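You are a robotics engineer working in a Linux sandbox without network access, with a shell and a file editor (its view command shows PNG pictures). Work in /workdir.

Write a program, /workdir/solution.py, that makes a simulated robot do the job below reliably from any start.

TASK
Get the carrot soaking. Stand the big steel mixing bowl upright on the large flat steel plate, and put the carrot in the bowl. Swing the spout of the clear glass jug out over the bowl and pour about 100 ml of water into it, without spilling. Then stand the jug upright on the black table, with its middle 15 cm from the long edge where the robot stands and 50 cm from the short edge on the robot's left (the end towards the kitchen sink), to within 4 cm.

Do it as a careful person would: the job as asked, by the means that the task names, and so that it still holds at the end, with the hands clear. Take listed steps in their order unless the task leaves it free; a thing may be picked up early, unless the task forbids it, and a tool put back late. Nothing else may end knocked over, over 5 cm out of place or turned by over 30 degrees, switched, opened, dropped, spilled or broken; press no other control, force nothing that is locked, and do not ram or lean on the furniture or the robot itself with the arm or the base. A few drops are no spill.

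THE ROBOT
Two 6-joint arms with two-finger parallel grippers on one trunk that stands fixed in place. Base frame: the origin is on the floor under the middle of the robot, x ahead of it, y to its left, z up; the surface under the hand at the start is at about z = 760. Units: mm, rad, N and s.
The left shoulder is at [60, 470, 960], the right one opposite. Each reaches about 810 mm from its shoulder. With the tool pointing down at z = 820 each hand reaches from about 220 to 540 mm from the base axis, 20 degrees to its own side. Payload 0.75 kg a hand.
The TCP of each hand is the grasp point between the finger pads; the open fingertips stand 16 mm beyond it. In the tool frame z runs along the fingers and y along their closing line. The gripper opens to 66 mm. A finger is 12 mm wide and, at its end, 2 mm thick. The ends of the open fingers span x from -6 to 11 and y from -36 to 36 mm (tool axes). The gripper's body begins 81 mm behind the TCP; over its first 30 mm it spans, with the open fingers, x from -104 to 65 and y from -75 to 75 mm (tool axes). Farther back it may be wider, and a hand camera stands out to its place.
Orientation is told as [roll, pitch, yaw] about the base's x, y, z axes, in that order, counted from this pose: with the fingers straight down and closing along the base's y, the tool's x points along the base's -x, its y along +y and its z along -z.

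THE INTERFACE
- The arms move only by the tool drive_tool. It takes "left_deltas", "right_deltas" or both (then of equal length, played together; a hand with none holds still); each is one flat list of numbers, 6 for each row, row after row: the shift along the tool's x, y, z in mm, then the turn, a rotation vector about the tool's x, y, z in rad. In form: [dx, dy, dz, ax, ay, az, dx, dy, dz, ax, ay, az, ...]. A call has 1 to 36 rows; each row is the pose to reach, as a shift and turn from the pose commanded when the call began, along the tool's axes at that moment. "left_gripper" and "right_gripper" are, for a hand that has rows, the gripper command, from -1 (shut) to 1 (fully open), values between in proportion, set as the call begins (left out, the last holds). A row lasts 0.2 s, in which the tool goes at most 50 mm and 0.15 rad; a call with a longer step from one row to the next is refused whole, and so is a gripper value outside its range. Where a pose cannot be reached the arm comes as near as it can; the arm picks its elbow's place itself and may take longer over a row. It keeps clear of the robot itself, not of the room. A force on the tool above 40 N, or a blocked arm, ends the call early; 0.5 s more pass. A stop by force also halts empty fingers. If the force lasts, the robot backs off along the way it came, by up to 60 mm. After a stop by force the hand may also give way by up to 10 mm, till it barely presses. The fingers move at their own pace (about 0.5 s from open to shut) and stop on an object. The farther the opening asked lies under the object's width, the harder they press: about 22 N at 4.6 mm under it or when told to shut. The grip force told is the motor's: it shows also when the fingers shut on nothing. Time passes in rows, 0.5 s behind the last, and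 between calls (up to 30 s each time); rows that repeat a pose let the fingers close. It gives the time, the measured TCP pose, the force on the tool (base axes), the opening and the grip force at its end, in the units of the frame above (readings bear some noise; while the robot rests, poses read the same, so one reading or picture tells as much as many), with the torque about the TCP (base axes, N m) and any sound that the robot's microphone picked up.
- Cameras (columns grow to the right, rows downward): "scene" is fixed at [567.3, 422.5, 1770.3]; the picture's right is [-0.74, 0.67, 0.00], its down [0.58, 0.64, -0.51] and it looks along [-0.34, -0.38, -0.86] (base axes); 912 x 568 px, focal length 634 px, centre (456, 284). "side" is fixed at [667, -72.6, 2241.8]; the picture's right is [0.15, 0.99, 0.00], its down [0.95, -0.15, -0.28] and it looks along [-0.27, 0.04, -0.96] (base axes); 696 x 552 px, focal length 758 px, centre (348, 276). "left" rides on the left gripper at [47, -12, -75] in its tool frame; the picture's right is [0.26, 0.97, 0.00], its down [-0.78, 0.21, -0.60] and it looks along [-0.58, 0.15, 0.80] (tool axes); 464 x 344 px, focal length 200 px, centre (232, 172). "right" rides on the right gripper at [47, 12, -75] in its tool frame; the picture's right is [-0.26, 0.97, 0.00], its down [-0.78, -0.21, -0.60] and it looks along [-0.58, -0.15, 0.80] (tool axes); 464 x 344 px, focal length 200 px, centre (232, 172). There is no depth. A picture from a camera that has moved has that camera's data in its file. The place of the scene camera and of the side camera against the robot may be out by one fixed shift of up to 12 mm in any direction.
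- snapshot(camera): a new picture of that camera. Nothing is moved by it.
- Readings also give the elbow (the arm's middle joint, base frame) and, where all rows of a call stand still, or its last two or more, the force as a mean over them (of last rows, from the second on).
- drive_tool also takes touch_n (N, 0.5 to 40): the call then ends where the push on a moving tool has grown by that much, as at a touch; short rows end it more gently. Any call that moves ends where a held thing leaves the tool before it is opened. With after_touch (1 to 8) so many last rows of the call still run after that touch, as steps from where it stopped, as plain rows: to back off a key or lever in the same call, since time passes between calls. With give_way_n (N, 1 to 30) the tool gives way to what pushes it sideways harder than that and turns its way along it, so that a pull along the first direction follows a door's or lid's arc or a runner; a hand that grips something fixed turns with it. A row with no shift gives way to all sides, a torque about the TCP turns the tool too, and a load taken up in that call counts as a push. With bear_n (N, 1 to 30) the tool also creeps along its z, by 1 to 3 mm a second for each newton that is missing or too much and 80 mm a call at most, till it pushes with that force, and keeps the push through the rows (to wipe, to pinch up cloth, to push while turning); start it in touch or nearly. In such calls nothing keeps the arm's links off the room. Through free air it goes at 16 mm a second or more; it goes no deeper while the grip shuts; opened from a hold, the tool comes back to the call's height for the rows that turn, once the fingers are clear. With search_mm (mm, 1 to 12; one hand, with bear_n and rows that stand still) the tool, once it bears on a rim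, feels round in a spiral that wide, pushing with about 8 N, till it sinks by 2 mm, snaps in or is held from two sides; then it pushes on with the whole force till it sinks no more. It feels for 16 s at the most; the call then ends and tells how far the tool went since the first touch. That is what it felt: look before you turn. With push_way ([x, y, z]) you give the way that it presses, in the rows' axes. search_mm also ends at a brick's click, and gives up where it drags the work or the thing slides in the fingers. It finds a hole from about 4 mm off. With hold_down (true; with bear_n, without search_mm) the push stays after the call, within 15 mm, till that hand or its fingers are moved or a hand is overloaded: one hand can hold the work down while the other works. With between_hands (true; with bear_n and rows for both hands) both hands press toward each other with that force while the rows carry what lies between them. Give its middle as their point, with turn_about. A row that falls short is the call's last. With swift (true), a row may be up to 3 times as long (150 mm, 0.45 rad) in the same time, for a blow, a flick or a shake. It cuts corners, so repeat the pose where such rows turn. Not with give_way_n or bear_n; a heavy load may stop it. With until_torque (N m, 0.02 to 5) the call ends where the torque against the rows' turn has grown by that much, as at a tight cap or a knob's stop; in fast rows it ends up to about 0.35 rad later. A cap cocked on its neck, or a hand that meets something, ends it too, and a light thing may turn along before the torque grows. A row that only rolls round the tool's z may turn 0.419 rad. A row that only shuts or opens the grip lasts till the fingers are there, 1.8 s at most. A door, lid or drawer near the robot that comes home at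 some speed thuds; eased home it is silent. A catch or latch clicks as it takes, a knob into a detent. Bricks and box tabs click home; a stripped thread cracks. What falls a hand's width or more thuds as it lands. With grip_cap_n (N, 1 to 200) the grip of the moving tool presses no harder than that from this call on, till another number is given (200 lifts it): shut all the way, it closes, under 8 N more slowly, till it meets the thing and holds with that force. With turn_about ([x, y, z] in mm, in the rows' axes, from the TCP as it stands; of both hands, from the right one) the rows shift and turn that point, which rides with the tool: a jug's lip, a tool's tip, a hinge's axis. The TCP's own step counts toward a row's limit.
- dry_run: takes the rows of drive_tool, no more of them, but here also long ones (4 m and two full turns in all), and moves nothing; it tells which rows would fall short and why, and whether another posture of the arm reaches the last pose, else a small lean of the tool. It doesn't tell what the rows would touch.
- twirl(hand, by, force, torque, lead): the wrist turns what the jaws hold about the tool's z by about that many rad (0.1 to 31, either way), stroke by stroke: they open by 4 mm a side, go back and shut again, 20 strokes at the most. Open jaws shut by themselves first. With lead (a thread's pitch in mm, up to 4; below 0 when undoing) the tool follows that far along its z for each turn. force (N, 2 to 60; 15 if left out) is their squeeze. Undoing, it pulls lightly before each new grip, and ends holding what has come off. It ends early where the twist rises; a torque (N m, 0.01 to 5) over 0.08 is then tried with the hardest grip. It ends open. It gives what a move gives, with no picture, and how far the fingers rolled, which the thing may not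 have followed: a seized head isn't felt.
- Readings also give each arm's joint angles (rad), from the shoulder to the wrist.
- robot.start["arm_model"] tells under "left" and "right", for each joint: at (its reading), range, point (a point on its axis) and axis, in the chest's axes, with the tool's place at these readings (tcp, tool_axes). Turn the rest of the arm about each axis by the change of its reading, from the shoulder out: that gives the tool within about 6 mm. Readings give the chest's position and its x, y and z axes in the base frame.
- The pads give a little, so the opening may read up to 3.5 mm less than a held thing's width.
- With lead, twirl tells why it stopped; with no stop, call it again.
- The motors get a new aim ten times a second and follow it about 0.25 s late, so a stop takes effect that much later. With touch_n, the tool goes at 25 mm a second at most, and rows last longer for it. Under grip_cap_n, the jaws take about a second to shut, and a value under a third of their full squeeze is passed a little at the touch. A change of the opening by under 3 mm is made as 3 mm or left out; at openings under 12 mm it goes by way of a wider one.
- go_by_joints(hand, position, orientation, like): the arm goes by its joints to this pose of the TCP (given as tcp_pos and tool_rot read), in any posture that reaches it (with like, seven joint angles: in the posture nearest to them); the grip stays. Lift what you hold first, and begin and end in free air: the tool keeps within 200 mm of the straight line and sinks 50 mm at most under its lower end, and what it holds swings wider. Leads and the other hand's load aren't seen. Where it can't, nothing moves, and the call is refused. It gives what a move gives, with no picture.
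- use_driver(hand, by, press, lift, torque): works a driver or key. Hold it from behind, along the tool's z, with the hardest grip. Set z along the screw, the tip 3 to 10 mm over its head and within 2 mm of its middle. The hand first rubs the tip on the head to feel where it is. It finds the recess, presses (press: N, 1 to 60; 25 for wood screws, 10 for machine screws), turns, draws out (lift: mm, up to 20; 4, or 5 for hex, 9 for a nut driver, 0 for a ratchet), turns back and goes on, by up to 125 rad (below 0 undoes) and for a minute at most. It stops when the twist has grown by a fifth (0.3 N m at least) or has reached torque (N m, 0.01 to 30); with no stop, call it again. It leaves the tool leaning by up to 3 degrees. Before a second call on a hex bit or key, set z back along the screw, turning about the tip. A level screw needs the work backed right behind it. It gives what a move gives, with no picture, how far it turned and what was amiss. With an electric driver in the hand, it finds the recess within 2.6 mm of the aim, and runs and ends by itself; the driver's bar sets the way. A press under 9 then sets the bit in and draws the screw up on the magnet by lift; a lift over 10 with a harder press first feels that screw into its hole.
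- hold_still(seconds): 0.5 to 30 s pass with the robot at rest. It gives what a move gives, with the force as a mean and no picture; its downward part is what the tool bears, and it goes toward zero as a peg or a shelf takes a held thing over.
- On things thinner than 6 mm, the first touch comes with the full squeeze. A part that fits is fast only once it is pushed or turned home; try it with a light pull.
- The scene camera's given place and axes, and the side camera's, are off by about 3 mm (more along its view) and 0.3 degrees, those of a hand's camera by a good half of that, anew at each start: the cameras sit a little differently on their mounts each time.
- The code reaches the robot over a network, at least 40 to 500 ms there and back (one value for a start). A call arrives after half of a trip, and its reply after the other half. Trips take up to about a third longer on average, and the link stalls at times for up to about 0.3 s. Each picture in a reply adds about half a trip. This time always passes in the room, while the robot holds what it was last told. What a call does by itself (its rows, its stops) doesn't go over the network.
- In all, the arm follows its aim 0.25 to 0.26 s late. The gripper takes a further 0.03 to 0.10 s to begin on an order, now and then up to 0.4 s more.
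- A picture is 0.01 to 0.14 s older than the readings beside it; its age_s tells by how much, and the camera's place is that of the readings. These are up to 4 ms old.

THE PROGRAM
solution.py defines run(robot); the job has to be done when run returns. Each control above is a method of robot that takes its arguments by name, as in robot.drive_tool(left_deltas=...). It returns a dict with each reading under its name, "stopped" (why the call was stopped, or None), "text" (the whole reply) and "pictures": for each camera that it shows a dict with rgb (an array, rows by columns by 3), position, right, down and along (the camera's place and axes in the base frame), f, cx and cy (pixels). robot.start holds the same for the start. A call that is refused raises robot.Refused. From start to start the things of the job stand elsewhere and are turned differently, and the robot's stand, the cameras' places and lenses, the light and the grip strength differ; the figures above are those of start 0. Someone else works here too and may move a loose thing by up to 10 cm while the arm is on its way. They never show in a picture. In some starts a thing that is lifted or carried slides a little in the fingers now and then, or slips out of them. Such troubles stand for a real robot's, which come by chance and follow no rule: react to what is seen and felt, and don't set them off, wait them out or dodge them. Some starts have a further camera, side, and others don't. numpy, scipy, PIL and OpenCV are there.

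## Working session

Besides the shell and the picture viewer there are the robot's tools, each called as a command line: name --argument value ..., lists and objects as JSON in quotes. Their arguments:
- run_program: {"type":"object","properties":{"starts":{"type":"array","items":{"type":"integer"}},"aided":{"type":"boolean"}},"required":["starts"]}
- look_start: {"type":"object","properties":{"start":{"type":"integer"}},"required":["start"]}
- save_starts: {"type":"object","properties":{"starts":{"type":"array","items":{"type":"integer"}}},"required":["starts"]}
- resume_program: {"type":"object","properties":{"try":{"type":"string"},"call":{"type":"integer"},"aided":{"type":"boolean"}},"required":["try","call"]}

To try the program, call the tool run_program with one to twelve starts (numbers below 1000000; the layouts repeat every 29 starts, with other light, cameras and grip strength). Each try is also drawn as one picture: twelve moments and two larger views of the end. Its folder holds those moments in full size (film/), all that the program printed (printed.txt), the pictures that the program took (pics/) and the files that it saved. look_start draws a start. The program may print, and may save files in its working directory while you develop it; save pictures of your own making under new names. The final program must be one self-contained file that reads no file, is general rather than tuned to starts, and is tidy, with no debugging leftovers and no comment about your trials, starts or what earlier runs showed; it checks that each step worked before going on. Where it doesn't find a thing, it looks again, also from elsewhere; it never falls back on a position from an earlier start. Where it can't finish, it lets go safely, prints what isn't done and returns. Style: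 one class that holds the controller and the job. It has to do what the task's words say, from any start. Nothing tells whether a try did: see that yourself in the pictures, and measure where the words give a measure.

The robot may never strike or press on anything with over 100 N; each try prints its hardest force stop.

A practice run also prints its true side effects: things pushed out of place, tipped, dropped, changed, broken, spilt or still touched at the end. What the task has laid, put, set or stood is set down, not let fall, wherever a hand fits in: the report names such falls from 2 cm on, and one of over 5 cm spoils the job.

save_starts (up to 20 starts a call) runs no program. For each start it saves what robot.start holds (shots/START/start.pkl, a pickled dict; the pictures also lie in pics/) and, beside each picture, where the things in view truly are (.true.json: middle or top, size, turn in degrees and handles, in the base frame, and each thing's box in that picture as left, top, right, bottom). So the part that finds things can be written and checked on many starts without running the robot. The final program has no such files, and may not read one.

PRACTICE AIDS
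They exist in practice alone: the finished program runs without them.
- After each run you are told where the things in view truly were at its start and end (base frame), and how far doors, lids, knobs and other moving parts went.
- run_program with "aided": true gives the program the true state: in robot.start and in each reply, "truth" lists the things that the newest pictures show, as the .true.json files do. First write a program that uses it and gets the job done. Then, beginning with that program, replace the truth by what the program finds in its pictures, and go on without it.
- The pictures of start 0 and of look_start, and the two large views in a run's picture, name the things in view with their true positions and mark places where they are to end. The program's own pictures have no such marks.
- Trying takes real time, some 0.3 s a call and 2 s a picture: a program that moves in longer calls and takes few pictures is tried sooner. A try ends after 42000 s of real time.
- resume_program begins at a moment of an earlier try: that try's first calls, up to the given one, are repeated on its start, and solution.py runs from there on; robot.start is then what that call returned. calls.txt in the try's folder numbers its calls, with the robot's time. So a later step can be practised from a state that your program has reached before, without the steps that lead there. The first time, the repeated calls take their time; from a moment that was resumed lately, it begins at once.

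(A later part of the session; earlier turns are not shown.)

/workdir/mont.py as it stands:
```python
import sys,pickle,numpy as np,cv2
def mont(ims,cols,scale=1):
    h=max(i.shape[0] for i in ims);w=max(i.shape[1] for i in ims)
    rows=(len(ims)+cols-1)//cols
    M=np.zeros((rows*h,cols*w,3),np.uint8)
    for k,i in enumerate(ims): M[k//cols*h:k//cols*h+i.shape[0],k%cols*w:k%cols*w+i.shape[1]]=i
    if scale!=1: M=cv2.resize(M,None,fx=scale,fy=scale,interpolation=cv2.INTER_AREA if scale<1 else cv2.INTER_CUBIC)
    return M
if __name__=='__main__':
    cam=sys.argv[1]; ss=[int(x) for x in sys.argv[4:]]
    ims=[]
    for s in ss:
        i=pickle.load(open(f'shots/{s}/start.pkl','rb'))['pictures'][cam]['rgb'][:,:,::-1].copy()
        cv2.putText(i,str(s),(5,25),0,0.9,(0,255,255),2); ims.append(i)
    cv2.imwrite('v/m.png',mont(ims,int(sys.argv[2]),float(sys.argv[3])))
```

View /workdir/runs/038_start166/film.png

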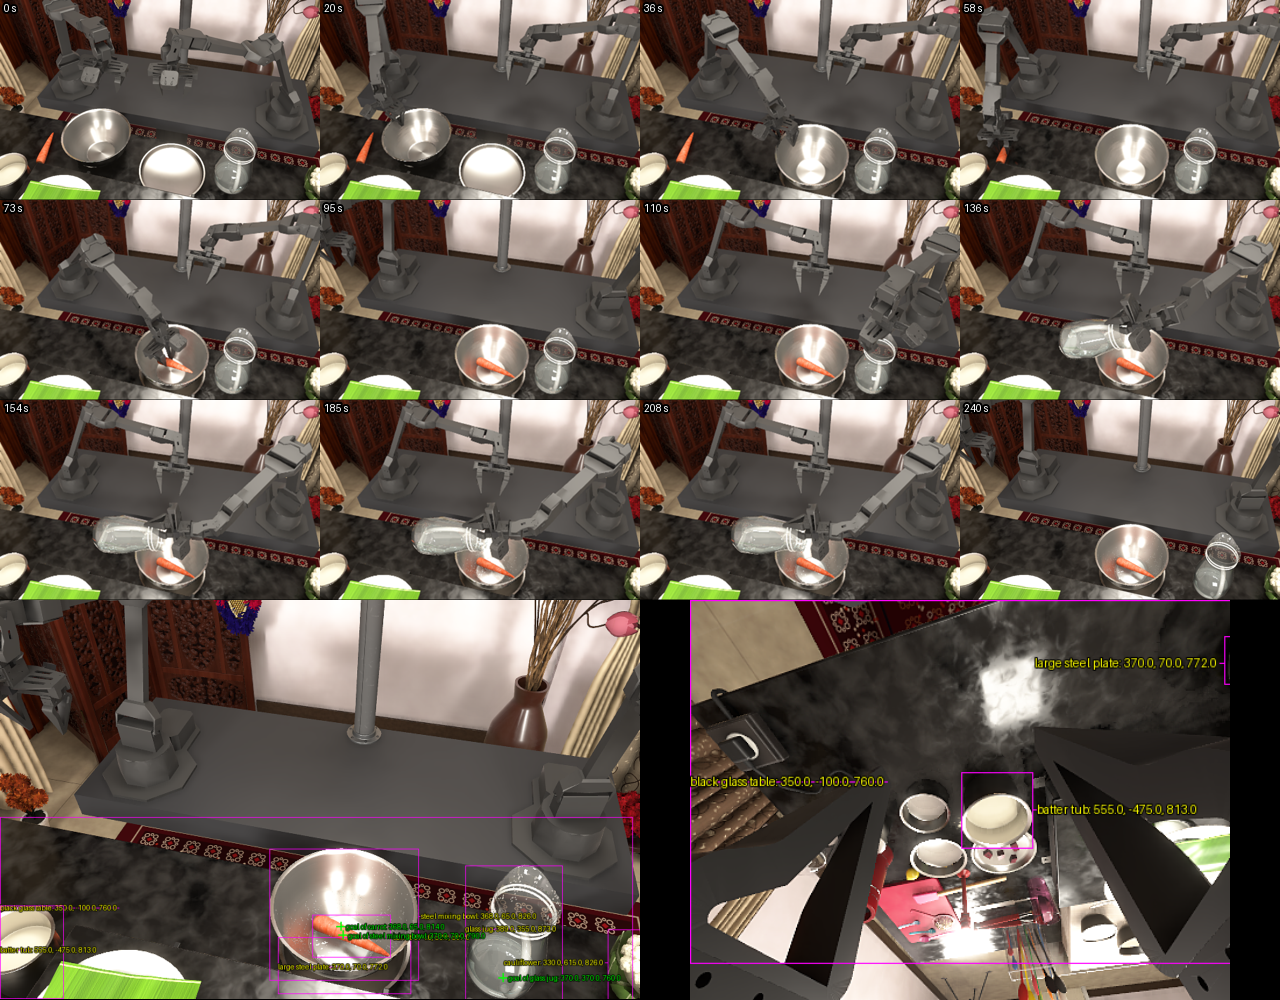

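run_program --starts '[167,171,172,173,175,176]'

```text
start 167: the program ran to its end; ended at 312 s after 170 calls; force stops 0; side effects: none; picture: runs/039_start167/film.png
truly, at the start (base frame, mm): steel mixing bowl middle [360.0, -200.0, 822.0], turned 90.0 degrees; large steel plate middle [370.0, 70.0, 772.0], turned 90.0 degrees; carrot middle [354.0, -472.0, 776.0], turned -138.0 degrees; glass jug middle [386.0, 285.0, 873.0], turned -180.0 degrees; black glass table top [350.0, -100.0, 760.0], turned 90.0 degrees; big burner knob middle [510.0, -197.0, 843.0], turned to 0.0 degrees (shut 0.0, open 160.0); small burner knob middle [510.0, 163.0, 843.0], turned to 0.0 degrees (shut 0.0, open 160.0); banana leaf middle [659.0, -197.0, 950.0], its own corners [[721.0, -299.0, 954.0], [702.0, -86.0, 955.0], [598.0, -95.0, 959.0], [616.0, -308.0, 958.0]], 100% lying open; white plate middle [685.0, -197.0, 944.0], turned 90.0 degrees
truly, at the end (base frame, mm): steel mixing bowl middle [368.0, 69.0, 826.0], turned 90.0 degrees; large steel plate middle [370.0, 71.0, 772.0], turned 90.0 degrees; carrot middle [372.0, 88.0, 804.0], turned -121.0 degrees; glass jug middle [387.0, 343.0, 873.0], turned 164.0 degrees; black glass table top [350.0, -100.0, 760.0], turned 90.0 degrees; idli pot lid middle [578.0, 470.0, 909.0], turned 90.0 degrees; cauliflower middle [330.0, 615.0, 826.0], turned 90.0 degrees; idli pot middle [578.0, 470.0, 821.0], turned 118.0 degrees; batter tub middle [555.0, -475.0, 813.0], turned 90.0 degrees; beetroot middle [300.0, 780.0, 793.0], turned 110.0 degrees; glass pan lid middle [670.0, 722.0, 854.0], turned 95.0 degrees
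truly, parts that move: big burner knob turns from 0 (shut) to 160 (open) degrees: 0 at the start, 0 to 0 on the way, 0 at the end; small burner knob turns from 0 (shut) to 160 (open) degrees: 0 at the start, 0 to 0 on the way, 0 at the end; mixer knob turns from 0 (shut) to 60 (open) degrees: 0 at the start, 0 to 0 on the way, 0 at the end
The bowl holds about 103 ml of water.
The jug stands 13 mm from its place.
Done.

start 171: the program ran to its end; ended at 263 s after 144 calls; force stops 0; side effects: none; picture: runs/039_start171/film.png
truly, at the start (base frame, mm): steel mixing bowl middle [339.0, -152.0, 822.0], turned 89.0 degrees; large steel plate middle [370.0, 120.0, 772.0], turned 90.0 degrees; carrot middle [285.0, -337.0, 776.0], turned 176.0 degrees; glass jug middle [303.0, 348.0, 873.0], turned 2.0 degrees; black glass table top [350.0, -50.0, 760.0], turned 90.0 degrees; small burner knob middle [510.0, 213.0, 843.0], turned to 0.0 degrees (shut 0.0, open 160.0); big burner knob middle [510.0, -147.0, 843.0], turned to 0.0 degrees (shut 0.0, open 160.0); banana leaf middle [659.0, -147.0, 950.0], its own corners [[721.0, -249.0, 954.0], [702.0, -36.0, 955.0], [598.0, -45.0, 959.0], [616.0, -258.0, 958.0]], 100% lying open; white plate middle [685.0, -147.0, 944.0], turned 90.0 degrees
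truly, at the end (base frame, mm): steel mixing bowl middle [359.0, 108.0, 826.0], turned 89.0 degrees; large steel plate middle [370.0, 121.0, 772.0], turned 90.0 degrees; carrot middle [364.0, 126.0, 809.0], turned -117.0 degrees; glass jug middle [383.0, 409.0, 873.0], turned 175.0 degrees; black glass table top [350.0, -50.0, 760.0], turned 90.0 degrees; cauliflower middle [330.0, 665.0, 826.0], turned 90.0 degrees; idli pot lid middle [578.0, 520.0, 909.0], turned 90.0 degrees; idli pot middle [578.0, 520.0, 821.0], turned 118.0 degrees; beetroot middle [300.0, 830.0, 793.0], turned 110.0 degrees; batter tub middle [555.0, -425.0, 813.0], turned 90.0 degrees; glass pan lid middle [670.0, 772.0, 854.0], turned 95.0 degrees; green pan middle [589.0, 781.0, 797.0], turned 174.0 degrees; idli dish middle [545.0, -575.0, 778.0], turned 90.0 degrees; canister lid middle [560.0, -700.0, 832.0], turned 90.0 degrees
truly, parts that move: small burner knob turns from 0 (shut) to 160 (open) degrees: 0 at the start, 0 to 0 on the way, -0 at the end; big burner knob turns from 0 (shut) to 160 (open) degrees: 0 at the start, 0 to 0 on the way, 0 at the end
The bowl holds about 104 ml of water.
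The jug stands 4 mm from its place.
Done.

start 172: the program ran to its end; ended at 360 s after 169 calls; force stops 1, the hardest at 40 N; side effects: none; picture: runs/039_start172/film.png
truly, at the start (base frame, mm): steel mixing bowl middle [410.0, -200.0, 822.0], turned 90.0 degrees; large steel plate middle [420.0, 70.0, 772.0], turned 90.0 degrees; carrot middle [378.0, -489.0, 776.0], turned -113.0 degrees; glass jug middle [341.0, 331.0, 873.0], turned 101.0 degrees; black glass table top [400.0, -100.0, 760.0], turned 90.0 degrees; big burner knob middle [560.0, -197.0, 843.0], turned to 0.0 degrees (shut 0.0, open 160.0); small burner knob middle [560.0, 163.0, 843.0], turned to 0.0 degrees (shut 0.0, open 160.0); banana leaf middle [709.0, -197.0, 950.0], its own corners [[771.0, -299.0, 954.0], [752.0, -86.0, 955.0], [648.0, -95.0, 959.0], [666.0, -308.0, 958.0]], 100% lying open
truly, at the end (base frame, mm): steel mixing bowl middle [414.0, 65.0, 826.0], turned 89.0 degrees; large steel plate middle [421.0, 71.0, 772.0], turned 90.0 degrees; carrot middle [432.0, 76.0, 807.0], turned -124.0 degrees; glass jug middle [435.0, 359.0, 873.0], turned -180.0 degrees; black glass table top [400.0, -100.0, 760.0], turned 90.0 degrees; cauliflower middle [380.0, 615.0, 826.0], turned 90.0 degrees; idli pot lid middle [628.0, 470.0, 909.0], turned 90.0 degrees; idli pot middle [628.0, 470.0, 821.0], turned 118.0 degrees; beetroot middle [350.0, 780.0, 793.0], turned 110.0 degrees; glass pan lid middle [720.0, 722.0, 854.0], turned 95.0 degrees; green pan middle [639.0, 731.0, 797.0], turned 174.0 degrees; batter tub middle [605.0, -475.0, 813.0], turned 90.0 degrees
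truly, parts that move: big burner knob turns from 0 (shut) to 160 (open) degrees: 0 at the start, 0 to 0 on the way, 0 at the end; small burner knob turns from 0 (shut) to 160 (open) degrees: 0 at the start, 0 to 0 on the way, 0 at the end; mixer knob turns from 0 (shut) to 60 (open) degrees: 0 at the start, 0 to 0 on the way, 0 at the end
The bowl holds about 105 ml of water.
The jug stands 10 mm from its place.
Done.

start 173: the program ran to its end; ended at 289 s after 143 calls; force stops 0; side effects: none; picture: runs/039_start173/film.png
truly, at the start (base frame, mm): steel mixing bowl middle [346.0, -279.0, 822.0], turned -93.0 degrees; large steel plate middle [355.0, 1.0, 772.0], turned 88.0 degrees; carrot middle [306.0, -539.0, 776.0], turned -1.0 degrees; glass jug middle [292.0, 320.0, 873.0], turned -96.0 degrees; black glass table top [350.0, -150.0, 760.0], turned 90.0 degrees; idli pot lid middle [578.0, 420.0, 909.0], turned 90.0 degrees; cauliflower middle [330.0, 565.0, 826.0], turned 90.0 degrees; big burner knob middle [510.0, -247.0, 843.0], turned to 0.0 degrees (shut 0.0, open 160.0); idli pot middle [578.0, 420.0, 821.0], turned 118.0 degrees; banana leaf middle [659.0, -247.0, 950.0], its own corners [[721.0, -349.0, 954.0], [702.0, -136.0, 955.0], [598.0, -145.0, 959.0], [616.0, -358.0, 958.0]], 100% lying open; white plate middle [685.0, -247.0, 944.0], turned 90.0 degrees; steel spoon middle [734.0, -322.0, 953.0], turned 92.0 degrees; beetroot middle [300.0, 730.0, 793.0], turned 110.0 degrees; glass pan lid middle [670.0, 672.0, 854.0], turned 95.0 degrees; green pan middle [589.0, 681.0, 797.0], turned 174.0 degrees; tall glass middle [730.0, 378.0, 844.0], turned 90.0 degrees
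truly, at the end (base frame, mm): steel mixing bowl middle [347.0, 1.0, 826.0], turned -97.0 degrees; large steel plate middle [356.0, 1.0, 772.0], turned 88.0 degrees; carrot middle [353.0, 18.0, 807.0], turned -117.0 degrees; glass jug middle [365.0, 307.0, 873.0], turned -1.0 degrees; black glass table top [350.0, -150.0, 760.0], turned 90.0 degrees; idli pot lid middle [578.0, 420.0, 909.0], turned 90.0 degrees; cauliflower middle [330.0, 565.0, 826.0], turned 90.0 degrees; idli pot middle [578.0, 420.0, 821.0], turned 118.0 degrees; batter tub middle [555.0, -525.0, 813.0], turned 90.0 degrees; big burner knob middle [510.0, -247.0, 843.0], turned to 0.0 degrees (shut 0.0, open 160.0); beetroot middle [300.0, 730.0, 793.0], turned 110.0 degrees
truly, parts that move: big burner knob turns from 0 (shut) to 160 (open) degrees: 0 at the start, 0 to 0 on the way, 0 at the end; small burner knob turns from 0 (shut) to 160 (open) degrees: 0 at the start, 0 to 0 on the way, 0 at the end; mixer knob turns from 0 (shut) to 60 (open) degrees: 0 at the start, 0 to 0 on the way, 0 at the end
The bowl holds about 97 ml of water.
The jug stands 14 mm from its place.
Done.

start 175: the program ran to its end; ended at 265 s after 148 calls; force stops 0; side effects: none; picture: runs/039_start175/film.png
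truly, at the start (base frame, mm): steel mixing bowl middle [360.0, -200.0, 822.0], turned 90.0 degrees; large steel plate middle [331.0, 76.0, 772.0], turned 4.0 degrees; carrot middle [334.0, -441.0, 776.0], turned -91.0 degrees; glass jug middle [297.0, 310.0, 873.0], turned 179.0 degrees; black glass table top [350.0, -100.0, 760.0], turned 90.0 degrees; big burner knob middle [510.0, -197.0, 843.0], turned to 0.0 degrees (shut 0.0, open 160.0); small burner knob middle [510.0, 163.0, 843.0], turned to 0.0 degrees (shut 0.0, open 160.0); banana leaf middle [659.0, -197.0, 950.0], its own corners [[721.0, -299.0, 954.0], [702.0, -86.0, 955.0], [598.0, -95.0, 959.0], [616.0, -308.0, 958.0]], 100% lying open; white plate middle [685.0, -197.0, 944.0], turned 90.0 degrees
truly, at the end (base frame, mm): steel mixing bowl middle [328.0, 75.0, 826.0], turned 91.0 degrees; large steel plate middle [332.0, 79.0, 772.0], turned 3.0 degrees; carrot middle [335.0, 90.0, 809.0], turned -115.0 degrees; glass jug middle [385.0, 366.0, 873.0], turned -169.0 degrees; black glass table top [350.0, -100.0, 760.0], turned 90.0 degrees; idli pot lid middle [578.0, 470.0, 909.0], turned 90.0 degrees; cauliflower middle [330.0, 615.0, 826.0], turned 90.0 degrees; idli pot middle [578.0, 470.0, 821.0], turned 118.0 degrees; batter tub middle [555.0, -475.0, 813.0], turned 90.0 degrees; beetroot middle [300.0, 780.0, 793.0], turned 110.0 degrees; glass pan lid middle [670.0, 722.0, 854.0], turned 95.0 degrees
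truly, parts that move: big burner knob turns from 0 (shut) to 160 (open) degrees: 0 at the start, 0 to 0 on the way, 0 at the end; small burner knob turns from 0 (shut) to 160 (open) degrees: 0 at the start, 0 to 0 on the way, 0 at the end; mixer knob turns from 0 (shut) to 60 (open) degrees: 0 at the start, 0 to 0 on the way, 0 at the end
The bowl holds about 100 ml of water.
The jug stands 4 mm from its place.
Done.

start 176: the program ran to its end; ended at 310 s after 149 calls; force stops 1, the hardest at 40 N; side effects: none; picture: runs/039_start176/film.png
truly, at the start (base frame, mm): steel mixing bowl middle [360.0, -250.0, 822.0], turned 90.0 degrees; large steel plate middle [370.0, 20.0, 772.0], turned 90.0 degrees; carrot middle [378.0, -468.0, 776.0], turned 165.0 degrees; glass jug middle [290.0, 224.0, 873.0], turned -3.0 degrees; black glass table top [350.0, -150.0, 760.0], turned 90.0 degrees; big burner knob middle [510.0, -247.0, 843.0], turned to 0.0 degrees (shut 0.0, open 160.0); small burner knob middle [510.0, 113.0, 843.0], turned to 0.0 degrees (shut 0.0, open 160.0); banana leaf middle [659.0, -247.0, 950.0], its own corners [[721.0, -349.0, 954.0], [702.0, -136.0, 955.0], [598.0, -145.0, 959.0], [616.0, -358.0, 958.0]], 100% lying open; white plate middle [685.0, -247.0, 944.0], turned 90.0 degrees; steel spoon middle [734.0, -322.0, 953.0], turned 92.0 degrees
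truly, at the end (base frame, mm): steel mixing bowl middle [369.0, 22.0, 826.0], turned 90.0 degrees; large steel plate middle [372.0, 23.0, 772.0], turned 90.0 degrees; carrot middle [374.0, 36.0, 809.0], turned -122.0 degrees; glass jug middle [386.0, 303.0, 873.0], turned 163.0 degrees; black glass table top [350.0, -150.0, 760.0], turned 90.0 degrees; idli pot lid middle [578.0, 420.0, 909.0], turned 90.0 degrees; cauliflower middle [330.0, 565.0, 826.0], turned 90.0 degrees; idli pot middle [578.0, 420.0, 821.0], turned 118.0 degrees; batter tub middle [555.0, -525.0, 813.0], turned 90.0 degrees; big burner knob middle [510.0, -247.0, 843.0], turned to 0.0 degrees (shut 0.0, open 160.0); beetroot middle [300.0, 730.0, 793.0], turned 110.0 degrees
truly, parts that move: big burner knob turns from 0 (shut) to 160 (open) degrees: 0 at the start, 0 to 0 on the way, 0 at the end; small burner knob turns from 0 (shut) to 160 (open) degrees: 0 at the start, 0 to 0 on the way, 0 at the end
The bowl holds about 104 ml of water.
The jug stands 7 mm from its place.
Done.
```

```bash
cd /workdir && cat > e14.py <<'EOF'
import numpy as np,cv2,glob
from mont import mont
R={153:((382,364),-180,(350,-100),(367,68),(369,70)),156:((381,369),-160,(350,-100),(349,76),(354,78)),160:((387,371),-166,(350,-100),(366,68),(370,70)),
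161:((385,416),-173,(350,-50),(365,116),(370,121)),162:((365,419),-3,(350,-50),(361,106),(370,120)),166:((389,355),-180,(350,-100),(368,65),(370,70)),
167:((387,343),164,(350,-100),(368,69),(370,71)),171:((383,409),175,(350,-50),(359,108),(370,121)),172:((435,359),180,(400,-100),(414,65),(421,71)),
173:((365,307),-1,(350,-150),(347,1),(356,1)),175:((385,366),-169,(350,-100),(328,75),(332,79)),176:((386,303),163,(350,-150),(369,22),(372,23))}
ims=[]
for s,(j,y,t,b,p) in R.items():
    g=np.add(t,(20,470)); ax=np.add(j,26.4*np.array([np.cos(np.radians(y)),np.sin(np.radians(y))]))
    print(s,'jug middle',np.subtract(j,g),'%.0f'%np.hypot(*(j-g)),'axis',np.round(ax-g),'%.0f'%np.hypot(*(ax-g)),'bowl-plate %.0f'%np.hypot(*np.subtract(b,p)))
    d=glob.glob(f'runs/03[89]_start{s}')[0]
    im=cv2.imread(d+'/film.png')[600:1000,0:640].copy(); cv2.putText(im,str(s),(5,22),0,0.8,(0,255,255),2); ims.append(im)
cv2.imwrite('v/ends.png',mont(ims,3))
EOF
python3 e14.py; for s in 172 176; do echo $s; grep -v "s drive_tool$\|s snapshot$\|s hold_still$" runs/039_start$s/calls.txt | head -5; tail -22 runs/039_start$s/calls.txt | tr '\n' ';'; echo; done; cmp solution.py runs/039_start176/solution.py && echo same
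```

```text
153 jug middle [12 -6] 13 axis [-14.  -6.] 16 bowl-plate 3
156 jug middle [11 -1] 11 axis [-14. -10.] 17 bowl-plate 5
160 jug middle [17  1] 17 axis [-9. -5.] 10 bowl-plate 4
161 jug middle [15 -4] 16 axis [-11.  -7.] 13 bowl-plate 7
162 jug middle [-5 -1] 5 axis [21. -2.] 21 bowl-plate 17
166 jug middle [ 19 -15] 24 axis [ -7. -15.] 17 bowl-plate 5
167 jug middle [ 17 -27] 32 axis [ -8. -20.] 21 bowl-plate 3
171 jug middle [ 13 -11] 17 axis [-13.  -9.] 16 bowl-plate 17
172 jug middle [ 15 -11] 19 axis [-11. -11.] 16 bowl-plate 9
173 jug middle [ -5 -13] 14 axis [ 21. -13.] 25 bowl-plate 9
175 jug middle [15 -4] 16 axis [-11.  -9.] 14 bowl-plate 6
176 jug middle [ 16 -17] 23 axis [-9. -9.] 13 bowl-plate 3
172
148 303.7 s snapshot;149 305.4 s drive_tool;150 307.4 s drive_tool;151 310.3 s hold_still;152 312.6 s drive_tool;153 317.1 s hold_still;154 317.6 s snapshot;155 325.6 s drive_tool;156 332.6 s drive_tool;157 334.2 s drive_tool;158 340.0 s drive_tool;159 340.4 s snapshot;160 344.7 s drive_tool;161 345.2 s snapshot;162 347.3 s drive_tool;163 349.0 s drive_tool;164 350.1 s drive_tool;165 352.2 s drive_tool;166 354.6 s drive_tool;167 356.3 s drive_tool;168 359.5 s drive_tool;169 360.0 s snapshot;
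176
128 254.9 s snapshot;129 256.8 s drive_tool;130 258.7 s drive_tool;131 261.5 s hold_still;132 263.6 s drive_tool;133 268.0 s hold_still;134 268.4 s snapshot;135 275.9 s drive_tool;136 282.8 s drive_tool;137 284.5 s drive_tool;138 290.8 s drive_tool;139 291.1 s snapshot;140 295.1 s drive_tool;141 295.5 s snapshot;142 297.6 s drive_tool;143 299.2 s drive_tool;144 300.3 s drive_tool;145 302.3 s drive_tool;146 304.6 s drive_tool;147 306.3 s drive_tool;148 309.0 s drive_tool;149 309.3 s snapshot;
same
```

View /workdir/v/ends.png

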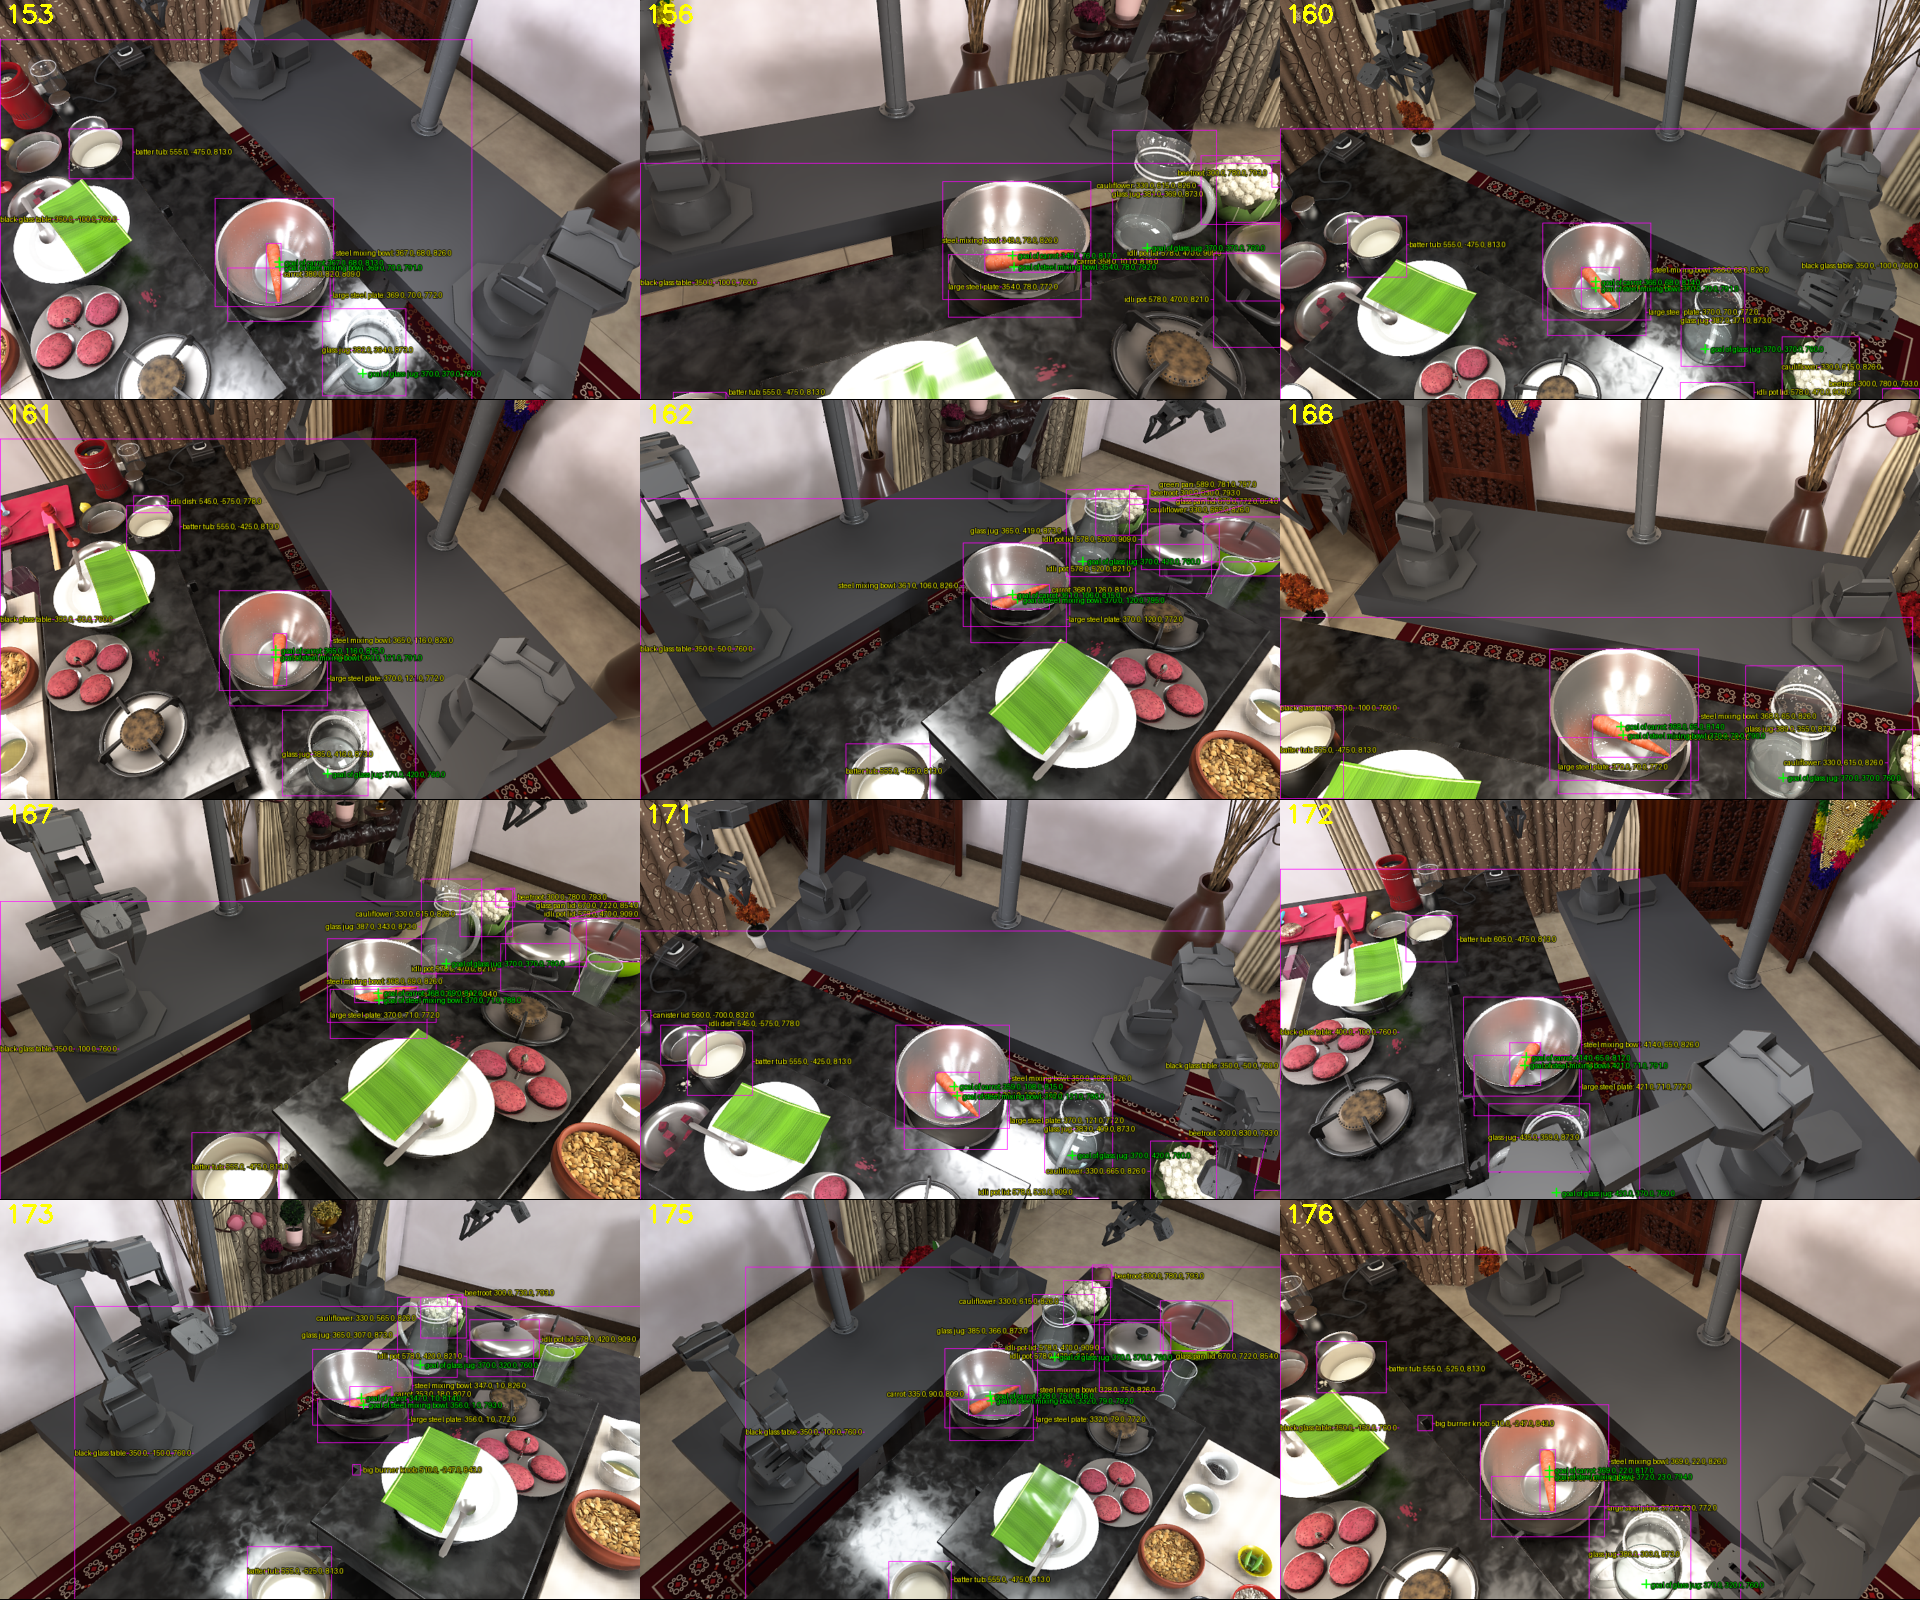

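```bash
cd /workdir && grep -n "^import\|^from" solution.py; grep -n -i "open(\|pickle\|truth\|debug\|imwrite\|imread\|trial\|todo\|/workdir" solution.py; grep -n "print(" solution.py; grep -n "^class" solution.py; awk 'length>120' solution.py | wc -l; cmp solution.py runs/038_start153/solution.py && cmp solution.py runs/039_start176/solution.py && echo "identical to the tried file"
```

```text
6:from types import SimpleNamespace as Record
8:import cv2
9:import numpy as np
10:from scipy.interpolate import CubicSpline
11:from scipy.ndimage import gaussian_filter1d, map_coordinates
12:from scipy.spatial.transform import Rotation
1125:        print(f"The bowl holds about {self.poured:.0f} ml of water.")
1172:        print(f"The jug stands {np.linalg.norm(off):.0f} mm from its place.")
1202:                print(f"Trying to {name}: {trouble}.")
1214:                print("Not done: " + ", ".join(name for name, _ in steps[index:]) + ".")
1216:        print("Done.")
514:class Trouble(Exception):
518:class CarrotSoak:
0
identical to the tried file
```

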